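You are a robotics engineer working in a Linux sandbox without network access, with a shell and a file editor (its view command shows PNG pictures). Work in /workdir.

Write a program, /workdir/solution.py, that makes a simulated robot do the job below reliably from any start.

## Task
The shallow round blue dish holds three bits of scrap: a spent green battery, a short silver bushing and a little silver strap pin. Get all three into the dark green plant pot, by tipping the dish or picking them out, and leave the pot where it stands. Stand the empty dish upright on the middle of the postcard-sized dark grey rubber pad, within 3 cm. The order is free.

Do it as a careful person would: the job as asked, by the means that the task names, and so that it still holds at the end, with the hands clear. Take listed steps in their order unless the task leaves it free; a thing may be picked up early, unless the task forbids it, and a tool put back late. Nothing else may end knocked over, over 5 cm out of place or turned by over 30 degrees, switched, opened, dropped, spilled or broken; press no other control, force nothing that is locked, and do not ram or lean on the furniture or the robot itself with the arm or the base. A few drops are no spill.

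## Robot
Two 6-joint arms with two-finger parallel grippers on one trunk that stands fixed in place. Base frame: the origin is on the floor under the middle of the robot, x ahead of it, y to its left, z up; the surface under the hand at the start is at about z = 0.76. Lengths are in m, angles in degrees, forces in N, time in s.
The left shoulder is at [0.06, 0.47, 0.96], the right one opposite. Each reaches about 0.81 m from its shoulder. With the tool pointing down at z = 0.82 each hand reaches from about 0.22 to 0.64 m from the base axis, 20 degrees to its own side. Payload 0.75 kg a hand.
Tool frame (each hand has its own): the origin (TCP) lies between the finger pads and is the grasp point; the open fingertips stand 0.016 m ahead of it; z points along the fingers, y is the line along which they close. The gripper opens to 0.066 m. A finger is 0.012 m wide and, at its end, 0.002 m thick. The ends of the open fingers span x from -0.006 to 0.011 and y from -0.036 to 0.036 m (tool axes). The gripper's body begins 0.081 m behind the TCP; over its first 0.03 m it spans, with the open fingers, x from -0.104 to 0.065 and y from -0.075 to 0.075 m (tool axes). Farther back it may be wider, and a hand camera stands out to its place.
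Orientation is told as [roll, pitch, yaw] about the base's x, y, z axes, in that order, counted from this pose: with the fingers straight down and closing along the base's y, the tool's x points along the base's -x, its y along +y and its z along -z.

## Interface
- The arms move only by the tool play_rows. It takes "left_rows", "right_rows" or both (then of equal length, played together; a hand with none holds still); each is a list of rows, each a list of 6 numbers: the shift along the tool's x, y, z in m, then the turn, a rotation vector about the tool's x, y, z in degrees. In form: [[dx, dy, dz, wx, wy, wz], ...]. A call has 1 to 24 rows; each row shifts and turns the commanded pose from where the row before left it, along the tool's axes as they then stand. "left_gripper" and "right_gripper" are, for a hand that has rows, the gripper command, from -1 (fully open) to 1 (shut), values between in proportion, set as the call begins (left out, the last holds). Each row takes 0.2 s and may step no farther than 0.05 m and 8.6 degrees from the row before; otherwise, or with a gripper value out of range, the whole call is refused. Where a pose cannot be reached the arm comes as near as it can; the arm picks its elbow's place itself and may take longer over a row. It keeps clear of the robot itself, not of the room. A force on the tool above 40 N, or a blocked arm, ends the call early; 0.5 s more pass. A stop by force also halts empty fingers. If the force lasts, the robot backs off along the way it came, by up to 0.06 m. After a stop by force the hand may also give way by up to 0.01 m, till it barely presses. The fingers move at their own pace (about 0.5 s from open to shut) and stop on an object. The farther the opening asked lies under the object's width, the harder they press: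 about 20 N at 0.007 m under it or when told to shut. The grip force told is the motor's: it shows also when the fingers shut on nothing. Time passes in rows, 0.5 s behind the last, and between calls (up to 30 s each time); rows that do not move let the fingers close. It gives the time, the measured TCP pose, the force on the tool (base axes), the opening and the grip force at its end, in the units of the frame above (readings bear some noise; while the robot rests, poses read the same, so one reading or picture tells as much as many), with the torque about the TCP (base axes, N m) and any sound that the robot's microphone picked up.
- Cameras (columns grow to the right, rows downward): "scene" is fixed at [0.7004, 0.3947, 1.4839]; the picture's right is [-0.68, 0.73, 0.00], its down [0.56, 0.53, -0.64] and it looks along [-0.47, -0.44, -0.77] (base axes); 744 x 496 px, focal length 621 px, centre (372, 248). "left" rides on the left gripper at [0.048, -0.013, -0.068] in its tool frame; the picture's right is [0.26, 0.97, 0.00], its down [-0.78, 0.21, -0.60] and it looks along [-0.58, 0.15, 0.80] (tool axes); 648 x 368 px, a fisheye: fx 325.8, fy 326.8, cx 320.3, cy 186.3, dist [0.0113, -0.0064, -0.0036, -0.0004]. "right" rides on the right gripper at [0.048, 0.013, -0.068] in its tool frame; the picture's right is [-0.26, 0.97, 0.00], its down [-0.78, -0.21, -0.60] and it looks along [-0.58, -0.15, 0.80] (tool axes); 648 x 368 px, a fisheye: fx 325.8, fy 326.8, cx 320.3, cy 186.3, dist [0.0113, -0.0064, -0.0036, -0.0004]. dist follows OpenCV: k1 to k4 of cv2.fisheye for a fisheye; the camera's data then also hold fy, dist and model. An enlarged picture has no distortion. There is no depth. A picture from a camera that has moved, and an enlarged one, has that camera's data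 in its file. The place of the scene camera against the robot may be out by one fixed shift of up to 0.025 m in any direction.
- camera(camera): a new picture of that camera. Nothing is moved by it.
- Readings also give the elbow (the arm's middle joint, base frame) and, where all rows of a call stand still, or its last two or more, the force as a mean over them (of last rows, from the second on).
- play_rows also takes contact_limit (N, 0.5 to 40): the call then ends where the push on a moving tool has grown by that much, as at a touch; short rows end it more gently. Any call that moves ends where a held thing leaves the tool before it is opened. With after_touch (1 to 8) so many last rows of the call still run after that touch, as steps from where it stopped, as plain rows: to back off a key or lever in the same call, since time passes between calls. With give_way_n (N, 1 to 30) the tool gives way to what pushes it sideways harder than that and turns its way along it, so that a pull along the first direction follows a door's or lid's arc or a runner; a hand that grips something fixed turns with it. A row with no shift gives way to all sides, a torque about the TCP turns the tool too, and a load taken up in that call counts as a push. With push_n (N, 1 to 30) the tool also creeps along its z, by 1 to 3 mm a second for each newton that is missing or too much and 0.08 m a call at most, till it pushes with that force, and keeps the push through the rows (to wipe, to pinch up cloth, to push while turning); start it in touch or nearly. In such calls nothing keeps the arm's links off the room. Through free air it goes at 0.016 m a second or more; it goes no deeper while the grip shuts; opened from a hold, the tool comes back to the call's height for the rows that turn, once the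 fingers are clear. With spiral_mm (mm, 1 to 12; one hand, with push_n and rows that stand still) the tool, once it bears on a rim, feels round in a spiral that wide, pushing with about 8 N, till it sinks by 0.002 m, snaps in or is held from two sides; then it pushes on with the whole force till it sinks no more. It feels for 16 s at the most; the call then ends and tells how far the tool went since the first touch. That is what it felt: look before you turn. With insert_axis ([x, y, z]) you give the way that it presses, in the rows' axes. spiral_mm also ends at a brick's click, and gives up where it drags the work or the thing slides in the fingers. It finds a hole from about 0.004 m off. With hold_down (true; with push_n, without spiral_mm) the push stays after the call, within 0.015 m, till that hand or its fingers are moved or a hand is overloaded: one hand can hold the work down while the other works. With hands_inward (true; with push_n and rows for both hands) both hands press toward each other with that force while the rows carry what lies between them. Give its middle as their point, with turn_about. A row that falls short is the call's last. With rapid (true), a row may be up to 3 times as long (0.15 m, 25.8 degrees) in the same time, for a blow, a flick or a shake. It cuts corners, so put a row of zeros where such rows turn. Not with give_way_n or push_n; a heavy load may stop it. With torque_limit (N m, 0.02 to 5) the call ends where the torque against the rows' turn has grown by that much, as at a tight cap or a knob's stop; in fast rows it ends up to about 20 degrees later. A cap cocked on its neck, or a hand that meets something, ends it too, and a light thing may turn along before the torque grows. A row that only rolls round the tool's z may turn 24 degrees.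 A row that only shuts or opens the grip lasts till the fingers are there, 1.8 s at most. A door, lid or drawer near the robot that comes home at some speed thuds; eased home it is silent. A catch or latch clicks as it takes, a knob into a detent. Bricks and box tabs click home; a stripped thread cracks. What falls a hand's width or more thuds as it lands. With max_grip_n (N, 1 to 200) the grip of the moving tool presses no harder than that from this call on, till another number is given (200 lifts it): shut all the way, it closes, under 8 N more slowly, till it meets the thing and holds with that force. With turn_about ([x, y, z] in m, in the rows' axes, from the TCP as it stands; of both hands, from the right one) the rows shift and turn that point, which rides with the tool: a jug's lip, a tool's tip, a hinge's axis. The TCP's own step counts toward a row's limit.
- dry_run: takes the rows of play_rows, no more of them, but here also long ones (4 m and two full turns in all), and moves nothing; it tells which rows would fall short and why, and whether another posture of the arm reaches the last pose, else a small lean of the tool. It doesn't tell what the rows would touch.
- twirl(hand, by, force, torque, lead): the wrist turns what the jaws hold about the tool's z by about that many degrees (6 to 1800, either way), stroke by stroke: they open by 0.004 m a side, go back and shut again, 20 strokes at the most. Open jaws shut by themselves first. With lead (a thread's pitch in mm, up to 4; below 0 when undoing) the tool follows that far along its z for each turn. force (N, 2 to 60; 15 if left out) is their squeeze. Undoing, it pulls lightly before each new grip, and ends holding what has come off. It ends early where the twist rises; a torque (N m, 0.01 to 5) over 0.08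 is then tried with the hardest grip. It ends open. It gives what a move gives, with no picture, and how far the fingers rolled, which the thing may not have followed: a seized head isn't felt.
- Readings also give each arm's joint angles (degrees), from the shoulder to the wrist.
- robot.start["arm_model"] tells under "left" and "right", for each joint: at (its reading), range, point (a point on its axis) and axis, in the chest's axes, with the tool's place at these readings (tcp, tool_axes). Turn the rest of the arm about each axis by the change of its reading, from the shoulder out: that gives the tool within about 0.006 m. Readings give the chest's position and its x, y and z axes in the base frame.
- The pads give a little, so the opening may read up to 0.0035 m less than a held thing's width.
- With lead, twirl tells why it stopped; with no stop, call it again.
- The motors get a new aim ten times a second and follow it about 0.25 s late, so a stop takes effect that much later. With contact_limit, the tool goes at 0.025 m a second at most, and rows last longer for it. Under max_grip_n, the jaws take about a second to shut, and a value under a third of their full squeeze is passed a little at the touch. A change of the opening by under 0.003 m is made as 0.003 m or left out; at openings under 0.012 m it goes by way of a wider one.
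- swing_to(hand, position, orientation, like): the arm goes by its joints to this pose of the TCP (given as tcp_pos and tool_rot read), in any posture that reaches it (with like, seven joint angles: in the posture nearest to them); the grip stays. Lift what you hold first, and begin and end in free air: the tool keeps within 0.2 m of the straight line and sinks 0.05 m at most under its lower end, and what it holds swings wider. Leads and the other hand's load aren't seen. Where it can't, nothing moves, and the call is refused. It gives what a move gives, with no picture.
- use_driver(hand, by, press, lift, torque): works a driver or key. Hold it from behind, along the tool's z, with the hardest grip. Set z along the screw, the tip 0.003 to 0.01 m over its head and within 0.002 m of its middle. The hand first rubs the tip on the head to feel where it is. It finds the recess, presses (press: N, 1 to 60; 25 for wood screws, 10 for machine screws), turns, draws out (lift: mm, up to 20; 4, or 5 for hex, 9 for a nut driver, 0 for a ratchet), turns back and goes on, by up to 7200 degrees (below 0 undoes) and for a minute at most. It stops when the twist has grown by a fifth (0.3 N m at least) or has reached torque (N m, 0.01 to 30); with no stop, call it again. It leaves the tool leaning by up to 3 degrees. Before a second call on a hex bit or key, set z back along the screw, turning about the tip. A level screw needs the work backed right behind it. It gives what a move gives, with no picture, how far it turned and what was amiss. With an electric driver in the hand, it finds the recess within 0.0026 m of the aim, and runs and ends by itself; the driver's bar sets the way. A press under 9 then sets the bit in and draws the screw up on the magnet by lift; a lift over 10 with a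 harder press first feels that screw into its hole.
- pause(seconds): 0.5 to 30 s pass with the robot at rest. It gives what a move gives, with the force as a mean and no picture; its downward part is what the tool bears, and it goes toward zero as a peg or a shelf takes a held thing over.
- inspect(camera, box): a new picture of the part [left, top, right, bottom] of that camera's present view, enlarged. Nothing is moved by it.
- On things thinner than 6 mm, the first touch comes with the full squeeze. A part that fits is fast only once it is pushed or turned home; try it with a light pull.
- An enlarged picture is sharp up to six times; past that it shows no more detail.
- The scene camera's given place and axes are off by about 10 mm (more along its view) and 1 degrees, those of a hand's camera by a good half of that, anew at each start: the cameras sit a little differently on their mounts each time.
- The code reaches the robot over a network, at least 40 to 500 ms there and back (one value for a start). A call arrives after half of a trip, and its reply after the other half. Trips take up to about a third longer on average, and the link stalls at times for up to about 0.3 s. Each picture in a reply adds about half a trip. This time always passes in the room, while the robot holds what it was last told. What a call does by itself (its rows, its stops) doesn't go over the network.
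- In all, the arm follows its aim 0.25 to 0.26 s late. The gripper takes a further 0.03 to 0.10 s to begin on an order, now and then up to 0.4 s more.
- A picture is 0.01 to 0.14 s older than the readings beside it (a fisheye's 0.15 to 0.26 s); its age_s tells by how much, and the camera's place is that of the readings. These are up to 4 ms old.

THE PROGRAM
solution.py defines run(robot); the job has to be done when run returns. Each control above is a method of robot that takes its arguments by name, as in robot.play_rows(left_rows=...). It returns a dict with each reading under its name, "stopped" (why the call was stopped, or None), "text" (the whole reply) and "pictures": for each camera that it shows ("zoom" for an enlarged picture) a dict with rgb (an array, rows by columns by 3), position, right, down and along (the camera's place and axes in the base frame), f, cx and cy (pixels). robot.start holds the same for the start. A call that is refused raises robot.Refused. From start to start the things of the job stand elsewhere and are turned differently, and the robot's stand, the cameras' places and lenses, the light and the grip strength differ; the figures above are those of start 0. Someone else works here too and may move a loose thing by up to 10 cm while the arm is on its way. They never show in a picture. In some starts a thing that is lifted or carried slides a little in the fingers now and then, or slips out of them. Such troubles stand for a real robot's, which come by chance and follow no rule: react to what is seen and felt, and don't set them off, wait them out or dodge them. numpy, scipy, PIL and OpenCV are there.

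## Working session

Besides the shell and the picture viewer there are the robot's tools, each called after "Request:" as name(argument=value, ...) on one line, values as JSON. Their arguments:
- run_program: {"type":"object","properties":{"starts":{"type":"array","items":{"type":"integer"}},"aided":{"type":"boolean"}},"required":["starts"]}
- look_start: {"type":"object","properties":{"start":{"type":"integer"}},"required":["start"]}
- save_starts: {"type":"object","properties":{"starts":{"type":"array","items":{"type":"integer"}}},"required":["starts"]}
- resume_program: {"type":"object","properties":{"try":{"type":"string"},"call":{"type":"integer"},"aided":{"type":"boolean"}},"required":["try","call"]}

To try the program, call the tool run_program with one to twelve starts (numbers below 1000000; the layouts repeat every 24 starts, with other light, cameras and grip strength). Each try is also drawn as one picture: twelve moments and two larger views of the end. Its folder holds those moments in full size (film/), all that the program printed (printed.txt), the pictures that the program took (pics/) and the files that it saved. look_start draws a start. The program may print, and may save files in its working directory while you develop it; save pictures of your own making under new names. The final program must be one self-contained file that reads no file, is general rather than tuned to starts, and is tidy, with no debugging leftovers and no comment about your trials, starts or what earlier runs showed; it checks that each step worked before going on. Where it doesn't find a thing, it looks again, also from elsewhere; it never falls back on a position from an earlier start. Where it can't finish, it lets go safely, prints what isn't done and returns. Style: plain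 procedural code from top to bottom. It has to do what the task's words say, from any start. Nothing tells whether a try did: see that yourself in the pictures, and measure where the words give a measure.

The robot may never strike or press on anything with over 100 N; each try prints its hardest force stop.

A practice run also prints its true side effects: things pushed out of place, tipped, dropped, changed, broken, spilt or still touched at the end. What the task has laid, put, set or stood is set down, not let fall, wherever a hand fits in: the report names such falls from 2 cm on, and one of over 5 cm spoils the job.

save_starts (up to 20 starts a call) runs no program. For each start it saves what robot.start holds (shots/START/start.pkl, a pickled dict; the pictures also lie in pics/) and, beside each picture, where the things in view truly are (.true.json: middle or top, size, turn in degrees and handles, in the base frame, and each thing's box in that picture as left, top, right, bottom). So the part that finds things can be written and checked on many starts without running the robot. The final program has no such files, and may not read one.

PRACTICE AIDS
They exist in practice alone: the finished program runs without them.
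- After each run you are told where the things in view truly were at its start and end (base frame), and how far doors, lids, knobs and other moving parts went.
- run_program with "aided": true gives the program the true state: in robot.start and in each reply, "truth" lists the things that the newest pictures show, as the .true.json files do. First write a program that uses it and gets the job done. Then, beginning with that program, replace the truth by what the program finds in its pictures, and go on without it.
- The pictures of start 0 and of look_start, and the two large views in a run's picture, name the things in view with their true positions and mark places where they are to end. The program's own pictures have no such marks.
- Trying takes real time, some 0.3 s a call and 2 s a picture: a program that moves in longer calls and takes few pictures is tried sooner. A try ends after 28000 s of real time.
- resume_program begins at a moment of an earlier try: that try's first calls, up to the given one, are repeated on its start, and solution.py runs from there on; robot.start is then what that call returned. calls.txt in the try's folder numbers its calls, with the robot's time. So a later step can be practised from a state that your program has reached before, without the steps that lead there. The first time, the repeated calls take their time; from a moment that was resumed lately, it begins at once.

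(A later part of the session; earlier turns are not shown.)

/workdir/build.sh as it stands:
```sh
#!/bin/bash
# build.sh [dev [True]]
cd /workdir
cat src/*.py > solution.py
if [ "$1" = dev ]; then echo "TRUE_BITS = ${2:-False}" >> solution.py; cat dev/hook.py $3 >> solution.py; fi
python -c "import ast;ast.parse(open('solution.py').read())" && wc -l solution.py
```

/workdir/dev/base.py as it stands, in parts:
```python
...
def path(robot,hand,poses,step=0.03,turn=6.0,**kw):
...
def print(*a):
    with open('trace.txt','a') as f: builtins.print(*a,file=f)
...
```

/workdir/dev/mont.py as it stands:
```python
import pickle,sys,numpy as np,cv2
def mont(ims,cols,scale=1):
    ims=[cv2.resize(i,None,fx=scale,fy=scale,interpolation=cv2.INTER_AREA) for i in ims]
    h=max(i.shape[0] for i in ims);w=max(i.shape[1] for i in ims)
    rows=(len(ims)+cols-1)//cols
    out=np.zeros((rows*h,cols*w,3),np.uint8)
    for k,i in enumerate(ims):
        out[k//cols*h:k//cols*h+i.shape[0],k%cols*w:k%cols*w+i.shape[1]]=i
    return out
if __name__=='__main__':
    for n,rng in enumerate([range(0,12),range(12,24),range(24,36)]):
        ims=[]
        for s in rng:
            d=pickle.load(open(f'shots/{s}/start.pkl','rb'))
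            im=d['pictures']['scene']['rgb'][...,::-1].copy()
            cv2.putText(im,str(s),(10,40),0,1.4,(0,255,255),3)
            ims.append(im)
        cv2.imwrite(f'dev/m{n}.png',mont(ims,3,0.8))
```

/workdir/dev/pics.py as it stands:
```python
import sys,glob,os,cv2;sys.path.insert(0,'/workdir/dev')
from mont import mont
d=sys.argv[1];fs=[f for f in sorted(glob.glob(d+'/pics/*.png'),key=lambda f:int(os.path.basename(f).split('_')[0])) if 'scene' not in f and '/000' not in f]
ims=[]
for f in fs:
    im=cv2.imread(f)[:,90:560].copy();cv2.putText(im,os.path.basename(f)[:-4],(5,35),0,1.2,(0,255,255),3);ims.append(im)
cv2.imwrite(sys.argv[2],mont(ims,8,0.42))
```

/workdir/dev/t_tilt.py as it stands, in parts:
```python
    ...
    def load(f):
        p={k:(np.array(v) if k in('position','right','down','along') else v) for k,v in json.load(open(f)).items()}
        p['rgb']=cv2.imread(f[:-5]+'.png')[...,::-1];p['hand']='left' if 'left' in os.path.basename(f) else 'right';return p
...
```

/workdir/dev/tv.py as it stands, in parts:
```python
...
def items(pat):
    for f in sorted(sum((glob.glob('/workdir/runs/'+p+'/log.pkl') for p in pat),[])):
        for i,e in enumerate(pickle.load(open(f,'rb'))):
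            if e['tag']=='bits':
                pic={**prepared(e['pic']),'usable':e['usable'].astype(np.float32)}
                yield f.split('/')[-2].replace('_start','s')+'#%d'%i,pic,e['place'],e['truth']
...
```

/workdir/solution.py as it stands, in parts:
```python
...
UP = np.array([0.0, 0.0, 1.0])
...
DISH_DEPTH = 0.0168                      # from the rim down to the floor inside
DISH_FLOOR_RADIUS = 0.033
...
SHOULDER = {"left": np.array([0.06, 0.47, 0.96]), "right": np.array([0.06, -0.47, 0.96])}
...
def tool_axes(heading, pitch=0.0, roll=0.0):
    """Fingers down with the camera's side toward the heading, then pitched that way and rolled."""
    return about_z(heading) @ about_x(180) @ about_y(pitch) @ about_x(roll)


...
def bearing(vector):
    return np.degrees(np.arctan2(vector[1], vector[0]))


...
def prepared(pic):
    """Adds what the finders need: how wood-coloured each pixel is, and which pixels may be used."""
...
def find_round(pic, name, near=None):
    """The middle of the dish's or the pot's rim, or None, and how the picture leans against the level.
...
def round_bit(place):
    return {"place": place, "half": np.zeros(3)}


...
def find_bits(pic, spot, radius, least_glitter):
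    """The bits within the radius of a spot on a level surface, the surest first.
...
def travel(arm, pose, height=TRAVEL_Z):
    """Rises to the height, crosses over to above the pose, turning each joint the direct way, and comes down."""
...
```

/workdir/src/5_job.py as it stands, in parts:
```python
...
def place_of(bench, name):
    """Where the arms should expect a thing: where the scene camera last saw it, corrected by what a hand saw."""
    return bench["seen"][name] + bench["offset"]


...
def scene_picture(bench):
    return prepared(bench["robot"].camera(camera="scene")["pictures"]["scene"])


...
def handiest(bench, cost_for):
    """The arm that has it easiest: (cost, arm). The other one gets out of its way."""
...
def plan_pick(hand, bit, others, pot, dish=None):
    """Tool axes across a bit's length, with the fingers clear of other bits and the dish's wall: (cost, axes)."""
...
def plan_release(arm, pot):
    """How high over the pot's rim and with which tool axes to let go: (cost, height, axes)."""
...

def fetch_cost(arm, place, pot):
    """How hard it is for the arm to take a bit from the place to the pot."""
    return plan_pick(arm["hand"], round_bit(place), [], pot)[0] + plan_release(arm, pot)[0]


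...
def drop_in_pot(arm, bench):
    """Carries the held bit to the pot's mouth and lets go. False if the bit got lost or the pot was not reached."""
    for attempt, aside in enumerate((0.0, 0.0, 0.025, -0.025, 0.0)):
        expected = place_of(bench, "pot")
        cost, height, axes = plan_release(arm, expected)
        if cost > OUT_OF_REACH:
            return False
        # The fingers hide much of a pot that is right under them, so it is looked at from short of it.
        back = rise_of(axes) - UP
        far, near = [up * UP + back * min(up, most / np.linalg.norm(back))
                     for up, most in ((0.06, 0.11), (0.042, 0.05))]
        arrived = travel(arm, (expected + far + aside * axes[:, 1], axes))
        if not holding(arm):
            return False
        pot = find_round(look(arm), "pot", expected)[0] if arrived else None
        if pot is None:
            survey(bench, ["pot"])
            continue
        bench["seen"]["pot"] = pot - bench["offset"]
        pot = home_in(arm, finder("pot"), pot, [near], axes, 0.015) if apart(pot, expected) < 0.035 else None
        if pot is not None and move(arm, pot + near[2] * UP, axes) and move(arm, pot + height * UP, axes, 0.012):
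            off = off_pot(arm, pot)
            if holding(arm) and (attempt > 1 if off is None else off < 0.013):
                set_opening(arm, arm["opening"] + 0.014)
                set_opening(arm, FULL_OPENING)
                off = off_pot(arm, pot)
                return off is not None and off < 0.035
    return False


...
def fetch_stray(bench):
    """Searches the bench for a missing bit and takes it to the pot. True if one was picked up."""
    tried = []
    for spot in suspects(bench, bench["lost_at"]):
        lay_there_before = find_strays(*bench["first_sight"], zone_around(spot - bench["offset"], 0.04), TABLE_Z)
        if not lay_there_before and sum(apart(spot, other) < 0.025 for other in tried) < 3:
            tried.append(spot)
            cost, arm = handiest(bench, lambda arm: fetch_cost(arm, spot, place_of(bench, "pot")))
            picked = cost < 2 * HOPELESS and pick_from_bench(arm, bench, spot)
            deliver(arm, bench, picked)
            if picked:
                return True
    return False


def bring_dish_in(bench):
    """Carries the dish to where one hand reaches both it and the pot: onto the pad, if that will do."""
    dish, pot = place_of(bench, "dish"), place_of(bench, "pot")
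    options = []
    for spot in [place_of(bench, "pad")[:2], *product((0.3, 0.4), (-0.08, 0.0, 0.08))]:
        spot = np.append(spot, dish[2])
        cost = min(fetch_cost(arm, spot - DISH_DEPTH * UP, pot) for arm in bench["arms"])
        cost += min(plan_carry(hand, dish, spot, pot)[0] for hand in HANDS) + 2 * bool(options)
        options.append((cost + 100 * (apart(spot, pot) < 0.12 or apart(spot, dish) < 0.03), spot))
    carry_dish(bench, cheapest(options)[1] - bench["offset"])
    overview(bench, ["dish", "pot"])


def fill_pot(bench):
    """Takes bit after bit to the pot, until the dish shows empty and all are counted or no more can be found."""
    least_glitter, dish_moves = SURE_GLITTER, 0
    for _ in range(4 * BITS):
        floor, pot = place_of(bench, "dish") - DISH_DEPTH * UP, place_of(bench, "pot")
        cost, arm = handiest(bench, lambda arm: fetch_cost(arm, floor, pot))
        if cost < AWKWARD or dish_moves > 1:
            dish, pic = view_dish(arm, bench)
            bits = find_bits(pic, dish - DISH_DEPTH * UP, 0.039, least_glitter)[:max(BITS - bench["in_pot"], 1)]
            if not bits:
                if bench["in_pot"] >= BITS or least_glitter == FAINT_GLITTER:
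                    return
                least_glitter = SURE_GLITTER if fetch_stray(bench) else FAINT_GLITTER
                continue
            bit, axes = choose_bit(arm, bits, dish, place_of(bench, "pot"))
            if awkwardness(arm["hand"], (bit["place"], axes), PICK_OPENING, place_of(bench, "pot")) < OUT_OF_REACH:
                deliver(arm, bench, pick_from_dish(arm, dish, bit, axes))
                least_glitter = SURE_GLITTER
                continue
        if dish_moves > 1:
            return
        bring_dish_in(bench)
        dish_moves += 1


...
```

Request:
run_program(starts=[77,80,81,84,85,91,94,95,104,115,119,120])

```text
start 77: the program ran to its end; ended at 261 s after 114 calls; force stops 0; side effects: none; picture: runs/025_start77/film.png
truly, at the start (base frame, m): aa battery middle [0.462, 0.13, 0.774], turned -90.0 degrees; plant pot middle [0.42, -0.138, 0.803], turned 167.0 degrees; tuner bushing middle [0.434, 0.114, 0.775], turned -90.0 degrees; strap pin middle [0.434, 0.146, 0.772], turned -90.0 degrees; pick dish middle [0.45, 0.13, 0.772], turned -90.0 degrees; parts pad middle [0.281, 0.002, 0.761], turned 22.0 degrees; sanding block middle [0.57, -0.08, 0.773], turned -20.0 degrees
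truly, at the end (base frame, m): aa battery middle [0.412, -0.139, 0.771], turned -83.0 degrees; plant pot middle [0.421, -0.139, 0.803], turned 167.0 degrees; pick dish middle [0.279, 0.006, 0.774], turned -116.0 degrees; parts pad middle [0.281, 0.002, 0.761], turned 22.0 degrees; cross screwdriver middle [0.55, -0.31, 0.775], turned -82.0 degrees; buffing cloth middle [0.603, 0.328, 0.763], its own corners [[0.496, 0.425, 0.763], [0.504, 0.228, 0.763], [0.703, 0.235, 0.763], [0.695, 0.432, 0.763]], 100% lying open; flat screwdriver middle [0.605, -0.31, 0.775], turned -86.0 degrees

start 80: the program ran to its end; ended at 266 s after 118 calls; force stops 0; side effects: none; picture: runs/025_start80/film.png
truly, at the start (base frame, m): aa battery middle [0.462, 0.03, 0.774], turned -90.0 degrees; plant pot middle [0.44, -0.135, 0.803], turned -1.0 degrees; tuner bushing middle [0.434, 0.014, 0.775], turned -90.0 degrees; strap pin middle [0.434, 0.046, 0.772], turned -90.0 degrees; pick dish middle [0.45, 0.03, 0.772], turned -90.0 degrees; parts pad middle [0.305, -0.11, 0.761], turned 32.0 degrees; sanding block middle [0.57, -0.18, 0.773], turned -20.0 degrees
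truly, at the end (base frame, m): aa battery middle [0.432, -0.134, 0.771], turned -99.0 degrees; plant pot middle [0.441, -0.136, 0.803], turned -1.0 degrees; tuner bushing middle [0.457, -0.129, 0.769], turned 32.0 degrees; pick dish middle [0.305, -0.105, 0.774], turned -110.0 degrees; parts pad middle [0.305, -0.11, 0.761], turned 32.0 degrees; guitar pick middle [0.531, 0.458, 0.761], turned 60.0 degrees; guitar pick middle [0.533, 0.584, 0.761], turned -40.0 degrees; guitar pick middle [0.559, 0.528, 0.761], turned 10.0 degrees; guitar pick middle [0.548, 0.641, 0.761], turned -90.0 degrees; guitar jack plug middle [0.63, 0.578, 0.767], turned 177.0 degrees

start 81: the program ran to its end; ended at 294 s after 145 calls; force stops 0; side effects: none; picture: runs/025_start81/film.png
truly, at the start (base frame, m): aa battery middle [0.462, 0.13, 0.774], turned -90.0 degrees; plant pot middle [0.463, -0.124, 0.803], turned -2.0 degrees; tuner bushing middle [0.434, 0.114, 0.775], turned -90.0 degrees; strap pin middle [0.434, 0.146, 0.772], turned -90.0 degrees; pick dish middle [0.45, 0.13, 0.772], turned -90.0 degrees; parts pad middle [0.301, 0.055, 0.761], turned 113.0 degrees; sanding block middle [0.57, -0.08, 0.773], turned -20.0 degrees; buffing cloth middle [0.603, 0.328, 0.763], its own corners [[0.496, 0.425, 0.763], [0.504, 0.228, 0.763], [0.703, 0.235, 0.763], [0.695, 0.432, 0.763]], 100% lying open; cross screwdriver middle [0.55, -0.31, 0.775], turned -82.0 degrees; flat screwdriver middle [0.605, -0.31, 0.775], turned -86.0 degrees; guitar pick middle [0.531, 0.558, 0.761], turned 60.0 degrees; rosewood blank middle [0.67, 0.05, 0.763], turned -87.0 degrees
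truly, at the end (base frame, m): plant pot middle [0.464, -0.124, 0.803], turned -1.0 degrees; pick dish middle [0.3, 0.058, 0.774], turned -140.0 degrees; parts pad middle [0.301, 0.055, 0.761], turned 113.0 degrees; cross screwdriver middle [0.55, -0.31, 0.775], turned -82.0 degrees; flat screwdriver middle [0.605, -0.31, 0.775], turned -86.0 degrees
truly, parts that move: polisher switch turns from -24 (shut) to 24 (open) degrees: -24 at the start, -24 to -24 on the way, -24 at the end

start 84: the program ran to its end; ended at 255 s after 137 calls; force stops 0; side effects: none; picture: runs/025_start84/film.png
truly, at the start (base frame, m): aa battery middle [0.512, 0.18, 0.774], turned -90.0 degrees; plant pot middle [0.508, -0.071, 0.803], turned -127.0 degrees; tuner bushing middle [0.484, 0.164, 0.775], turned -90.0 degrees; strap pin middle [0.484, 0.196, 0.772], turned -90.0 degrees; pick dish middle [0.5, 0.18, 0.772], turned -90.0 degrees; parts pad middle [0.344, 0.201, 0.761], turned -64.0 degrees; sanding block middle [0.62, -0.03, 0.773], turned -20.0 degrees; cross screwdriver middle [0.6, -0.26, 0.775], turned -82.0 degrees; flat screwdriver middle [0.655, -0.26, 0.775], turned -86.0 degrees
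truly, at the end (base frame, m): aa battery middle [0.498, -0.072, 0.771], turned -82.0 degrees; plant pot middle [0.509, -0.072, 0.803], turned -127.0 degrees; pick dish middle [0.347, 0.21, 0.774], turned -129.0 degrees; parts pad middle [0.344, 0.201, 0.761], turned -64.0 degrees
truly, parts that move: polisher switch turns from -24 (shut) to 24 (open) degrees: -24 at the start, -24 to -24 on the way, -24 at the end

start 85: the program ran to its end; ended at 236 s after 117 calls; force stops 0; side effects: none; picture: runs/025_start85/film.png
truly, at the start (base frame, m): aa battery middle [0.462, 0.13, 0.774], turned -90.0 degrees; plant pot middle [0.404, -0.155, 0.803], turned 179.0 degrees; tuner bushing middle [0.434, 0.114, 0.775], turned -90.0 degrees; strap pin middle [0.434, 0.146, 0.772], turned -90.0 degrees; pick dish middle [0.45, 0.13, 0.772], turned -90.0 degrees; parts pad middle [0.286, 0.016, 0.761], turned 150.0 degrees; sanding block middle [0.57, -0.08, 0.773], turned -20.0 degrees; cross screwdriver middle [0.55, -0.31, 0.775], turned -82.0 degrees; flat screwdriver middle [0.605, -0.31, 0.775], turned -86.0 degrees; rosewood blank middle [0.67, 0.05, 0.763], turned -87.0 degrees
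truly, at the end (base frame, m): plant pot middle [0.402, -0.157, 0.803], turned 180.0 degrees; strap pin middle [0.378, -0.159, 0.769], turned 166.0 degrees; pick dish middle [0.288, 0.009, 0.774], turned -112.0 degrees; parts pad middle [0.286, 0.016, 0.761], turned 150.0 degrees; cross screwdriver middle [0.55, -0.31, 0.775], turned -82.0 degrees; buffing cloth middle [0.603, 0.328, 0.763], its own corners [[0.496, 0.424, 0.763], [0.504, 0.228, 0.763], [0.703, 0.235, 0.763], [0.695, 0.432, 0.763]], 100% lying open; flat screwdriver middle [0.605, -0.31, 0.775], turned -86.0 degrees

start 91: the program ran to its end; ended at 261 s after 121 calls; force stops 0; side effects: none; picture: runs/025_start91/film.png
truly, at the start (base frame, m): aa battery middle [0.462, 0.03, 0.774], turned -90.0 degrees; plant pot middle [0.466, -0.152, 0.803], turned -3.0 degrees; tuner bushing middle [0.434, 0.014, 0.775], turned -90.0 degrees; strap pin middle [0.434, 0.046, 0.772], turned -90.0 degrees; pick dish middle [0.45, 0.03, 0.772], turned -90.0 degrees; parts pad middle [0.311, -0.13, 0.761], turned 118.0 degrees; sanding block middle [0.57, -0.18, 0.773], turned -20.0 degrees; buffing cloth middle [0.603, 0.228, 0.763], its own corners [[0.496, 0.325, 0.763], [0.504, 0.128, 0.763], [0.703, 0.135, 0.763], [0.695, 0.332, 0.763]], 100% lying open
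truly, at the end (base frame, m): aa battery middle [0.475, -0.156, 0.773], turned -5.0 degrees; plant pot middle [0.48, -0.156, 0.803], turned -4.0 degrees; pick dish middle [0.305, -0.131, 0.774], turned -109.0 degrees; parts pad middle [0.311, -0.13, 0.761], turned 118.0 degrees; cross screwdriver middle [0.55, -0.41, 0.775], turned -82.0 degrees; flat screwdriver middle [0.605, -0.41, 0.775], turned -86.0 degrees
truly, parts that move: polisher switch turns from -24 (shut) to 24 (open) degrees: -24 at the start, -24 to -24 on the way, -24 at the end

start 94: the program ran to its end; ended at 270 s after 115 calls; force stops 0; side effects: none; picture: runs/025_start94/film.png
truly, at the start (base frame, m): aa battery middle [0.512, 0.18, 0.774], turned -90.0 degrees; plant pot middle [0.496, -0.108, 0.803], turned 6.0 degrees; tuner bushing middle [0.484, 0.164, 0.775], turned -90.0 degrees; strap pin middle [0.484, 0.196, 0.772], turned -90.0 degrees; pick dish middle [0.5, 0.18, 0.772], turned -90.0 degrees; parts pad middle [0.323, -0.008, 0.761], turned 170.0 degrees; sanding block middle [0.62, -0.03, 0.773], turned -20.0 degrees; cross screwdriver middle [0.6, -0.26, 0.775], turned -82.0 degrees; flat screwdriver middle [0.655, -0.26, 0.775], turned -86.0 degrees
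truly, at the end (base frame, m): aa battery middle [0.488, -0.111, 0.771], turned -66.0 degrees; plant pot middle [0.496, -0.108, 0.803], turned 6.0 degrees; pick dish middle [0.325, -0.012, 0.774], turned -116.0 degrees; parts pad middle [0.323, -0.008, 0.761], turned 170.0 degrees
truly, parts that move: polisher switch turns from -24 (shut) to 24 (open) degrees: -24 at the start, -24 to -24 on the way, -24 at the end

start 95: the program ran to its end; ended at 278 s after 115 calls; force stops 0; side effects: none; picture: runs/025_start95/film.png
truly, at the start (base frame, m): aa battery middle [0.462, 0.03, 0.774], turned -90.0 degrees; plant pot middle [0.436, -0.156, 0.803], turned -88.0 degrees; tuner bushing middle [0.434, 0.014, 0.775], turned -90.0 degrees; strap pin middle [0.434, 0.046, 0.772], turned -90.0 degrees; pick dish middle [0.45, 0.03, 0.772], turned -90.0 degrees; parts pad middle [0.306, -0.027, 0.761], turned 69.0 degrees; sanding block middle [0.57, -0.18, 0.773], turned -20.0 degrees; cross screwdriver middle [0.55, -0.41, 0.775], turned -82.0 degrees; flat screwdriver middle [0.605, -0.41, 0.775], turned -86.0 degrees; buffing cloth middle [0.603, 0.228, 0.763], its own corners [[0.496, 0.324, 0.763], [0.504, 0.128, 0.763], [0.703, 0.135, 0.763], [0.695, 0.332, 0.763]], 100% lying open; brass control plate middle [0.71, -0.25, 0.761], turned -70.0 degrees; rosewood blank middle [0.67, -0.05, 0.763], turned -87.0 degrees
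truly, at the end (base frame, m): aa battery middle [0.44, -0.151, 0.771], turned -74.0 degrees; plant pot middle [0.435, -0.155, 0.803], turned -88.0 degrees; tuner bushing middle [0.421, -0.164, 0.769], turned 57.0 degrees; strap pin middle [0.423, -0.146, 0.769], turned 99.0 degrees; pick dish middle [0.302, -0.022, 0.774], turned -109.0 degrees; parts pad middle [0.306, -0.027, 0.761], turned 69.0 degrees; cross screwdriver middle [0.55, -0.41, 0.775], turned -82.0 degrees; flat screwdriver middle [0.605, -0.41, 0.775], turned -86.0 degrees

start 104: the program ran to its end; ended at 244 s after 117 calls; force stops 0; side effects: none; picture: runs/025_start104/film.png
truly, at the start (base frame, m): aa battery middle [0.462, 0.03, 0.774], turned -90.0 degrees; plant pot middle [0.44, -0.135, 0.803], turned -1.0 degrees; tuner bushing middle [0.434, 0.014, 0.775], turned -90.0 degrees; strap pin middle [0.434, 0.046, 0.772], turned -90.0 degrees; pick dish middle [0.45, 0.03, 0.772], turned -90.0 degrees; parts pad middle [0.305, -0.11, 0.761], turned 32.0 degrees; sanding block middle [0.57, -0.18, 0.773], turned -20.0 degrees; cross screwdriver middle [0.55, -0.41, 0.775], turned -82.0 degrees; buffing cloth middle [0.603, 0.228, 0.763], its own corners [[0.496, 0.324, 0.763], [0.504, 0.128, 0.763], [0.703, 0.135, 0.763], [0.695, 0.332, 0.763]], 100% lying open; flat screwdriver middle [0.605, -0.41, 0.775], turned -86.0 degrees; rosewood blank middle [0.67, -0.05, 0.763], turned -87.0 degrees; brass control plate middle [0.71, -0.25, 0.761], turned -70.0 degrees
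truly, at the end (base frame, m): aa battery middle [0.447, -0.131, 0.771], turned -79.0 degrees; plant pot middle [0.44, -0.136, 0.803], turned -1.0 degrees; tuner bushing middle [0.415, -0.131, 0.772], turned 99.0 degrees; strap pin middle [0.432, -0.15, 0.77], turned 142.0 degrees; pick dish middle [0.303, -0.105, 0.774], turned -114.0 degrees; parts pad middle [0.305, -0.11, 0.761], turned 32.0 degrees; cross screwdriver middle [0.55, -0.41, 0.775], turned -82.0 degrees; flat screwdriver middle [0.605, -0.41, 0.775], turned -86.0 degrees

start 115: the program ran to its end; ended at 268 s after 122 calls; force stops 0; side effects: none; picture: runs/025_start115/film.png
truly, at the start (base frame, m): aa battery middle [0.462, 0.03, 0.774], turned -90.0 degrees; plant pot middle [0.466, -0.152, 0.803], turned -3.0 degrees; tuner bushing middle [0.434, 0.014, 0.775], turned -90.0 degrees; strap pin middle [0.434, 0.046, 0.772], turned -90.0 degrees; pick dish middle [0.45, 0.03, 0.772], turned -90.0 degrees; parts pad middle [0.311, -0.13, 0.761], turned 118.0 degrees; sanding block middle [0.57, -0.18, 0.773], turned -20.0 degrees; buffing cloth middle [0.603, 0.228, 0.763], its own corners [[0.496, 0.325, 0.763], [0.504, 0.128, 0.763], [0.703, 0.135, 0.763], [0.695, 0.332, 0.763]], 100% lying open; cross screwdriver middle [0.55, -0.41, 0.775], turned -82.0 degrees
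truly, at the end (base frame, m): plant pot middle [0.467, -0.156, 0.803], turned -3.0 degrees; pick dish middle [0.306, -0.127, 0.774], turned -106.0 degrees; parts pad middle [0.311, -0.13, 0.761], turned 118.0 degrees; guitar pick middle [0.531, 0.458, 0.761], turned 60.0 degrees; guitar pick middle [0.533, 0.584, 0.761], turned -40.0 degrees; guitar pick middle [0.559, 0.528, 0.761], turned 10.0 degrees; guitar pick middle [0.548, 0.641, 0.761], turned -90.0 degrees; guitar jack plug middle [0.63, 0.578, 0.767], turned 177.0 degrees

start 119: the program ran to its end; ended at 270 s after 119 calls; force stops 0; side effects: none; picture: runs/025_start119/film.png
truly, at the start (base frame, m): aa battery middle [0.462, 0.03, 0.774], turned -90.0 degrees; plant pot middle [0.436, -0.156, 0.803], turned -88.0 degrees; tuner bushing middle [0.434, 0.014, 0.775], turned -90.0 degrees; strap pin middle [0.434, 0.046, 0.772], turned -90.0 degrees; pick dish middle [0.45, 0.03, 0.772], turned -90.0 degrees; parts pad middle [0.306, -0.027, 0.761], turned 69.0 degrees; sanding block middle [0.57, -0.18, 0.773], turned -20.0 degrees; cross screwdriver middle [0.55, -0.41, 0.775], turned -82.0 degrees; buffing cloth middle [0.603, 0.228, 0.763], its own corners [[0.496, 0.325, 0.763], [0.504, 0.128, 0.763], [0.703, 0.135, 0.763], [0.695, 0.332, 0.763]], 100% lying open; flat screwdriver middle [0.605, -0.41, 0.775], turned -86.0 degrees; rosewood blank middle [0.67, -0.05, 0.763], turned -87.0 degrees; brass control plate middle [0.71, -0.25, 0.761], turned -70.0 degrees
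truly, at the end (base frame, m): aa battery middle [0.445, -0.153, 0.771], turned -71.0 degrees; plant pot middle [0.436, -0.157, 0.803], turned -88.0 degrees; tuner bushing middle [0.42, -0.174, 0.772], turned -87.0 degrees; strap pin middle [0.427, -0.159, 0.77], turned 165.0 degrees; pick dish middle [0.302, -0.023, 0.774], turned -111.0 degrees; parts pad middle [0.306, -0.027, 0.761], turned 69.0 degrees; cross screwdriver middle [0.55, -0.41, 0.775], turned -82.0 degrees; flat screwdriver middle [0.605, -0.41, 0.775], turned -86.0 degrees

start 120: the program ran to its end; ended at 261 s after 120 calls; force stops 0; side effects: none; picture: runs/025_start120/film.png
truly, at the start (base frame, m): aa battery middle [0.512, 0.18, 0.774], turned -90.0 degrees; plant pot middle [0.47, -0.097, 0.803], turned 5.0 degrees; tuner bushing middle [0.484, 0.164, 0.775], turned -90.0 degrees; strap pin middle [0.484, 0.196, 0.772], turned -90.0 degrees; pick dish middle [0.5, 0.18, 0.772], turned -90.0 degrees; parts pad middle [0.288, 0.084, 0.761], turned 107.0 degrees; sanding block middle [0.62, -0.03, 0.773], turned -20.0 degrees; buffing cloth middle [0.653, 0.378, 0.763], its own corners [[0.546, 0.474, 0.763], [0.554, 0.278, 0.763], [0.753, 0.285, 0.763], [0.745, 0.482, 0.763]], 100% lying open; cross screwdriver middle [0.6, -0.26, 0.775], turned -82.0 degrees; guitar pick middle [0.581, 0.608, 0.761], turned 60.0 degrees; flat screwdriver middle [0.655, -0.26, 0.775], turned -86.0 degrees
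truly, at the end (base frame, m): plant pot middle [0.47, -0.097, 0.803], turned 5.0 degrees; pick dish middle [0.287, 0.094, 0.774], turned -145.0 degrees; parts pad middle [0.288, 0.084, 0.761], turned 107.0 degrees
```

```bash
cd /workdir && python dev/chk.py runs/025_start* && cat runs/025_start*/printed.txt; python dev/t_tilt.py runs/025_start*; python dev/pics.py runs/025_start81 dev/c.png; python dev/pics.py runs/025_start84 dev/d.png
```

```text
tilt  22 025_start77  left pick  24 release  45 slide  1.3
tilt  22 025_start120  left pick  24 release  46 slide  0.4
tilt  27 025_start119  left pick  24 release  50 slide  1.0
tilt  27 025_start80  left pick  24 release  51 slide  1.2
tilt  27 025_start95  left pick  24 release  50 slide  1.3
tilt  27 025_start104  left pick  24 release  51 slide  0.4
tilt  28 025_start84  left pick  18 release  46 slide  0.7
tilt  32 025_start81  left pick  18 release  50 slide  1.3
tilt  32 025_start85  left pick  18 release  51 slide  2.5
tilt  33 025_start94  left pick  18 release  50 slide  0.4
tilt  37 025_start115  left pick  24 release  61 slide  3.4
tilt  49 025_start91 right pick -24 release  25 slide 14.6
```

View /workdir/dev/a.png

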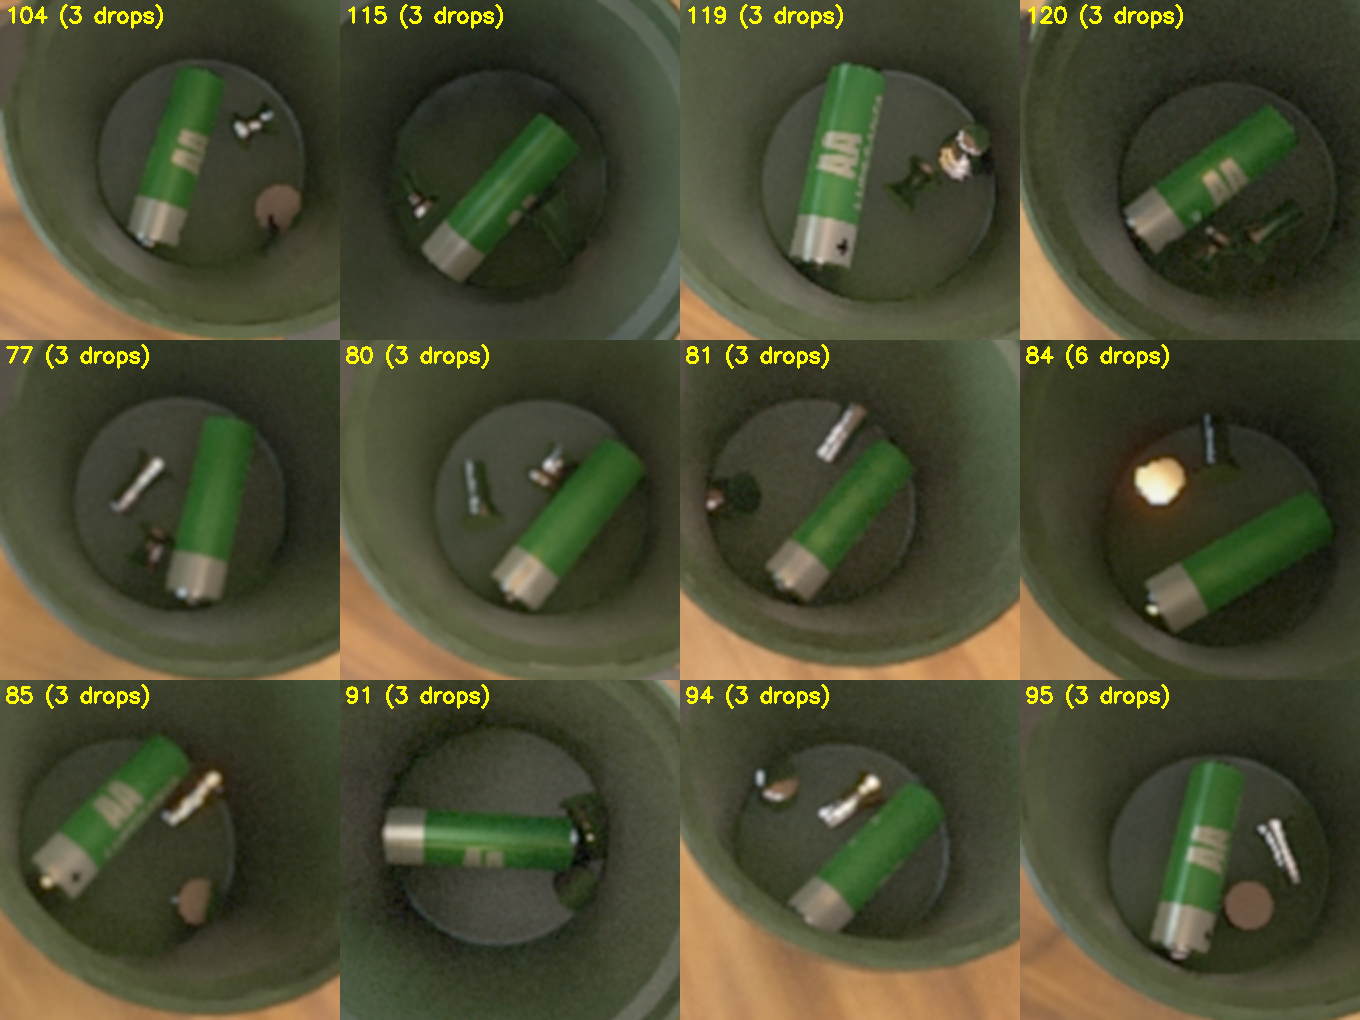

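View /workdir/dev/c.png

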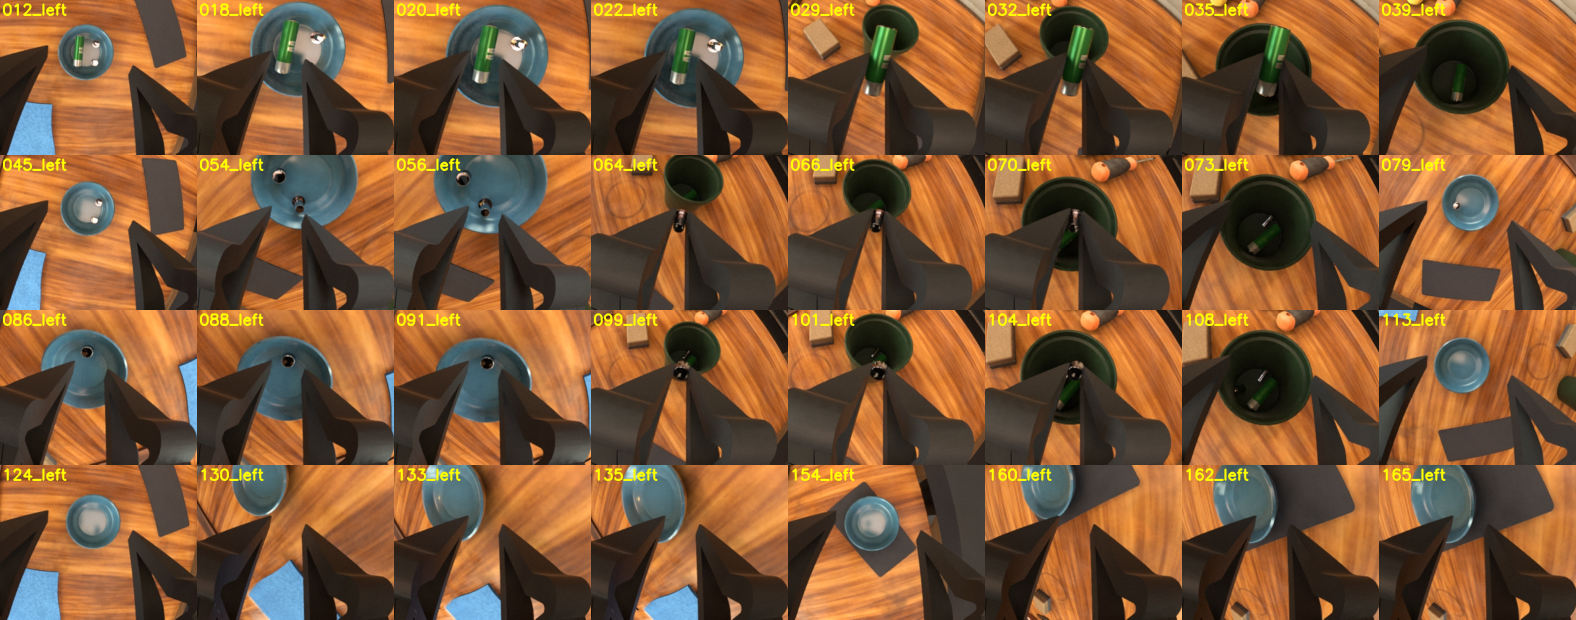

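View /workdir/dev/d.png

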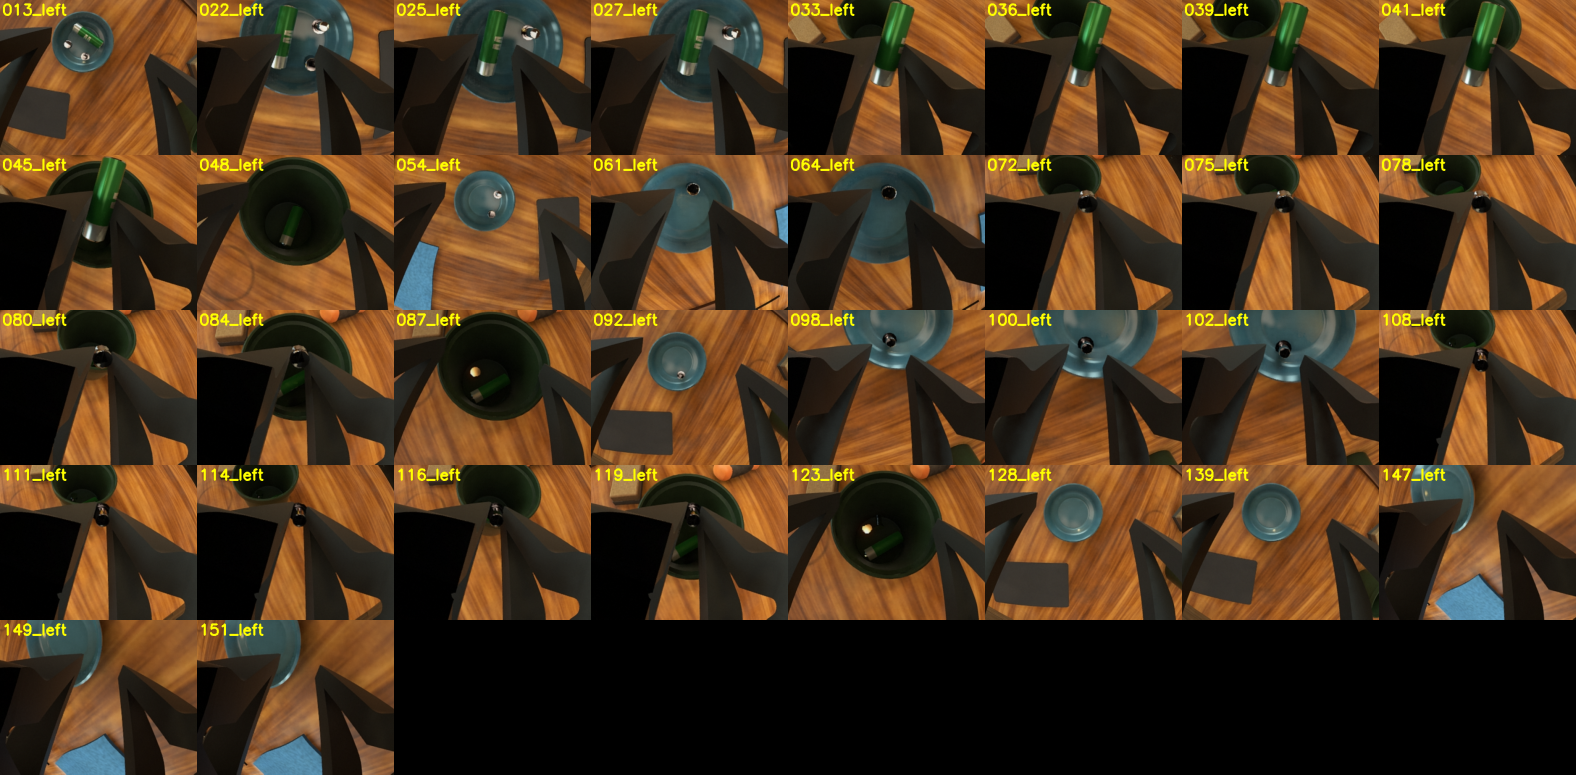

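```bash
cd /workdir && python - <<'EOF'
p='src/5_job.py';s=open(p).read()
def rep(old,new,n=1):
    global s
    assert s.count(old)==n,(old,s.count(old)); s=s.replace(old,new)
rep('enumerate((0.0, 0.0, 0.025, -0.025, 0.0))','enumerate((0.0, 0.0, 0.025, -0.025, -0.025))')
rep('travel(arm, (expected + far + aside * axes[:, 1], axes))','travel(arm, (expected + (near if attempt % 2 else far) + aside * axes[:, 1], axes))')
rep('''def fetch_cost(arm, place, pot):
    """How hard it is for the arm to take a bit from the place to the pot."""
    return plan_pick(arm["hand"], round_bit(place), [], pot)[0] + plan_release(arm, pot)[0]
''','''def fetch_cost(arm, bit, pot):
    """How hard it is for the arm to take the bit to the pot."""
    return plan_pick(arm["hand"], bit, [], pot)[0] + plan_release(arm, pot)[0]
''')
rep('fetch_cost(arm, spot, place_of(bench, "pot"))','fetch_cost(arm, round_bit(spot), place_of(bench, "pot"))')
rep('fetch_cost(arm, spot - DISH_DEPTH * UP, pot)','fetch_cost(arm, round_bit(spot - DISH_DEPTH * UP), pot)')
rep('''        floor, pot = place_of(bench, "dish") - DISH_DEPTH * UP, place_of(bench, "pot")
        cost, arm = handiest(bench, lambda arm: fetch_cost(arm, floor, pot))
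''','''        bit = glimpse_bit(bench)
        cost, arm = handiest(bench, lambda arm: fetch_cost(arm, bit, place_of(bench, "pot")))
''')
rep('''def fill_pot(bench):''','''def glimpse_bit(bench):
    """A bit to choose the hand by: in the dish's middle, and lying like the battery if the scene camera shows it."""
    floor = bench["seen"]["dish"] - DISH_DEPTH * UP
    battery = find_bits(scene_picture(bench), floor, DISH_FLOOR_RADIUS, np.inf)
    return {"place": floor + bench["offset"], "half": battery[0]["half"] if battery else np.zeros(3)}


def fill_pot(bench):''')
open(p,'w').write(s)
EOF
./build.sh; awk 'length>120' solution.py
cat > dev/t_gl.py <<'EOF'
import pickle,glob,json,os,importlib.util,numpy as np,cv2
def mod(p):
    s=importlib.util.spec_from_file_location('m',p);m=importlib.util.module_from_spec(s);s.loader.exec_module(m);return m
M=mod('/workdir/solution.py')
for d in sorted(glob.glob('runs/02[125]_start*')):
    S=sorted(glob.glob(d+'/pics/*scene.json'),key=lambda f:int(os.path.basename(f).split('_')[0]));line=d[5:]
    for k,f in enumerate(S[1:-1]):
        p={k:(np.array(v) if k in('position','right','down','along') else v) for k,v in json.load(open(f)).items()};p['rgb']=cv2.imread(f[:-5]+'.png')[...,::-1];p=M.prepared(p)
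        if k==0: dish,pot=M.find_round(p,'dish')[0],M.find_round(p,'pot')[0]
        b=M.find_bits(p,dish-M.DISH_DEPTH*M.UP,M.DISH_FLOOR_RADIUS,np.inf)
        line+=' %4.0f'%(M.bearing(b[0]['half'])%180) if b else '    -'
        if k==0:
            bit={'place':dish-M.DISH_DEPTH*M.UP,'half':b[0]['half'] if b else np.zeros(3)}
            c=[M.fetch_cost({'hand':h,'opening':0.066,'pose':(M.SHOULDER[h]+[0.25,0,0.07],M.tool_axes(180))},bit,pot) for h in M.HANDS]
    print(line,'cost',np.round(c,1))
EOF
OMP_NUM_THREADS=1 python dev/t_gl.py
```

```text
1159 solution.py
021_start52   85   85   85    -    -    -    -    - cost [0.8 3.2]
021_start53   86   86   86    -    -    -    -    - cost [ 1.5 91.2]
021_start54   95   93   93    -    -    -    -    - cost [8.0000e-01 4.1563e+03]
021_start55   89   90   89    -    -    -    -    -    - cost [8.0000e-01 2.5568e+03]
021_start56   86   85    -    -    -    -    - cost [1.5 3.1]
021_start57   89   89   90    -    -    -    -    - cost [ 1.3 10.5]
021_start58   91   91   91    -    -    -    -    - cost [1.1 3.6]
021_start59   87   87   86    -    -    -    -    - cost [0.8 7.3]
021_start60  105  104  103    -    -    -    -    - cost [2.1000e+00 5.3798e+03]
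021_start61   92   92   92    -    -    -    -    -    -    - cost [1.3 3.1]
021_start62   93   93    -    -    -    -    - cost [ 0.9 17.8]
021_start63   90   90    -    -    -    -    - cost [  0.7 269.3]
022_start64   87   87  101    -    -    -    -    - cost [ 0.9 18.3]
022_start65   87   87    -    -    -    -    - cost [ 1. 26.]
022_start66   88    -   88    -    -    -    -    -    - cost [1.1000e+00 1.6647e+03]
022_start67   87   87   87   88    -    -    -    - cost [2.  1.9]
022_start68   92   92   91    -    -    -    -    - cost [8.000e-01 3.679e+03]
022_start69   88   87   87    -    -    -    -    - cost [ 0.8 10. ]
022_start70   97   97   97    -    -    -    -    - cost [9.000e-01 4.025e+03]
022_start71   86   86   85   86    -    -    -    -    - cost [1.8 1.4]
022_start72   86   87    -    -    -    -    - cost [1.2000e+00 3.5649e+03]
022_start73   87   87    -    -    -    -    - cost [9.0000e-01 2.2825e+03]
022_start74   88   87    -    -    -    -    - cost [ 0.8 13.8]
022_start75   89   87    -    -    -    -    - cost [9.0000e-01 2.5402e+03]
025_start104   88   88   88    -    -    -    -    - cost [1.2 2.8]
025_start115   86   85   84    -    -    -    -    - cost [1.3 5.1]
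025_start119   87   87    -    -    -    -    - cost [1.3 3.6]
025_start120   85   85   85    -    -    -    -    - cost [  1.1 673. ]
025_start77   89   89    -    -    -    -    - cost [ 1.1 37.6]
025_start80   88   88   88    -    -    -    -    - cost [1.2 4.3]
025_start81   87   87    -    -    -    -    -    -    - cost [  1.3 173.6]
025_start84   87   88    -    -    -    -    -    -    -    -    -    -    - cost [1.3000e+00 1.8026e+03]
025_start85   91   91    -    -    -    -    - cost [ 1.3 17. ]
025_start91   87   88   87    -    -    -    -    - cost [2.3 2. ]
025_start94   90   90    -    -    -    -    - cost [1.6000e+00 2.6379e+03]
025_start95   88   88    -    -    -    -    - cost [1.4 4.4]
```

```bash
cd /workdir && python - <<'EOF'
p='src/5_job.py';s=open(p).read()
old=s[s.index('def glimpse_bit'):s.index('def fill_pot')]
new='''def glimpse_bit(bench):
    """A bit to choose the hand by: the battery, if the scene camera shows it, else one in the dish's middle."""
    floor = bench["seen"]["dish"] - DISH_DEPTH * UP
    bit = (find_bits(scene_picture(bench), floor, DISH_FLOOR_RADIUS, np.inf) or [round_bit(floor)])[0]
    return {**bit, "place": bit["place"] + bench["offset"]}


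'''
open(p,'w').write(s.replace(old,new))
EOF
./build.sh; awk 'length>120' solution.py
sed -i "s/bit={'place':dish.*/bit=b[0]/; s/np.round(c,1))/*['%.1f'%x for x in c])/" dev/t_gl.py; OMP_NUM_THREADS=1 python dev/t_gl.py | awk '{print $1,$(NF-1),$NF}' | paste - - -
```

```text
1159 solution.py
021_start52 0.8 3.6	021_start53 1.5 134.1	021_start54 0.8 6236.7
021_start55 0.8 3033.9	021_start56 1.5 3.5	021_start57 1.3 49.2
021_start58 1.1 5.0	021_start59 0.8 14.6	021_start60 2.1 6541.8
021_start61 1.3 6.3	021_start62 0.9 96.2	021_start63 0.7 459.2
022_start64 0.9 51.2	022_start65 1.0 36.6	022_start66 1.1 2381.3
022_start67 2.0 2.2	022_start68 0.8 5386.3	022_start69 0.8 9.5
022_start70 0.9 4919.7	022_start71 1.8 2.1	022_start72 1.2 4049.2
022_start73 0.9 2928.6	022_start74 0.8 43.0	022_start75 0.9 3463.8
025_start104 1.2 3.2	025_start115 1.3 7.1	025_start119 1.3 4.3
025_start120 1.1 1124.0	025_start77 1.1 152.5	025_start80 1.2 6.7
025_start81 1.3 278.5	025_start84 1.3 2320.4	025_start85 1.3 55.4
025_start91 2.3 2.2	025_start94 1.6 3679.3	025_start95 1.4 5.3
```

```bash
cd /workdir && cp solution.py solution_v026.py && cat dev/h_drop.py; cat dev/h_mix.py; ./build.sh dev False dev/h_drop.py
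```

```text
_travel = travel
_D = {"n": 0}
def travel(arm, pose, height=TRAVEL_Z):
    if holding(arm) and arm["opening"] > 0.005 and pose[0][2] > 0.88 and apart(pose[0], arm["pose"][0]) > 0.04 and arm["pose"][0][2] < 0.8:
        rng = np.random.default_rng(int(arm["robot"].start["pictures"]["scene"]["rgb"].sum()) + 1)
        which, part = rng.integers(0, 3), rng.uniform(0.3, 0.75)
        _D["n"] += 1
        if _D["n"] - 1 == which:
            tip = arm["pose"][0]
            tip = np.append((tip + part * (pose[0] - tip))[:2], TRAVEL_Z)
            _travel(arm, (tip, steps_between(arm["pose"], pose, [part])[0][1]))
            _tr("DROP", arm["opening"], arm["pose"][0])
            set_opening(arm, 0.03); set_opening(arm, 0.0)
            return False
    return _travel(arm, pose, height)

_M = {"n": {}}
def _once(key, which=0):
    _M["n"][key] = _M["n"].get(key, -1) + 1
    return _M["n"][key] == which
def _shove(size=None):
    return about_z(_M["rng"].uniform(0, 360)) @ [size or _M["rng"].uniform(0.04, 0.1), 0, 0]
_run2 = run
def run(robot):
    _M["rng"] = np.random.default_rng(int(robot.start["pictures"]["scene"]["rgb"].sum()))
    _M["mode"] = MODE
    _run2(robot)
_dp = drop_in_pot
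def drop_in_pot(arm, bench):
    if "putback" in _M["mode"] and _once("pb", 1):
        _tr("HOOK refuse drop"); travel(arm, (place_of(bench, "pot") + 0.07 * UP, plan_release(arm, place_of(bench, "pot"))[2])); return False
    if "pot" in _M["mode"]:
        d = _shove(); bench["seen"]["pot"] = bench["seen"]["pot"] + d; _tr("HOOK pot off", d)
    return _dp(arm, bench)
_fc = fetch_cost
def fetch_cost(arm, place, pot):
    if "bring" in _M["mode"] and _M["n"].get("fc", -1) < 1:
        _once("fc"); return 50.0
    return _fc(arm, place, pot)
_vd = view_dish
def view_dish(arm, bench):
    if "dish" in _M["mode"] and _M["rng"].uniform() < 0.5:
        d = _shove(); bench["seen"]["dish"] = bench["seen"]["dish"] + d; _tr("HOOK dish off", d)
    return _vd(arm, bench)
_pd = pick_from_dish
def pick_from_dish(arm, dish, bit, axes):
    if "dish" in _M["mode"] and _once("pd", 1):
        d = _shove(_M["rng"].uniform(0.02, 0.07)); _tr("HOOK pick off", d); return _pd(arm, dish + d, {**bit, "place": bit["place"] + d}, axes)
    return _pd(arm, dish, bit, axes)
_cd = carry_dish
def carry_dish(bench, goal):
    if "pad" in _M["mode"] and _once("cd"):
        d = _shove(_M["rng"].uniform(0.03, 0.07)); d[0] = abs(d[0]); _tr("HOOK pad off", d); goal = goal + d
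    return _cd(bench, goal)
_f2 = follow
def follow(arm, poses, touching=False):
    if "slip" in _M["mode"] and holding(arm) and arm["opening"] < 0.005 and apart(poses[0][0], poses[-1][0]) > 0.08 and _once("slip"):
        _f2(arm, poses[:int(len(poses) * _M["rng"].uniform(0.3, 0.8))]); _tr("HOOK slip")
        set_opening(arm, 0.02); move(arm, arm["pose"][0] + 0.005 * UP); set_opening(arm, 0.0); return False
    return _f2(arm, poses, touching)
1273 solution.py
```

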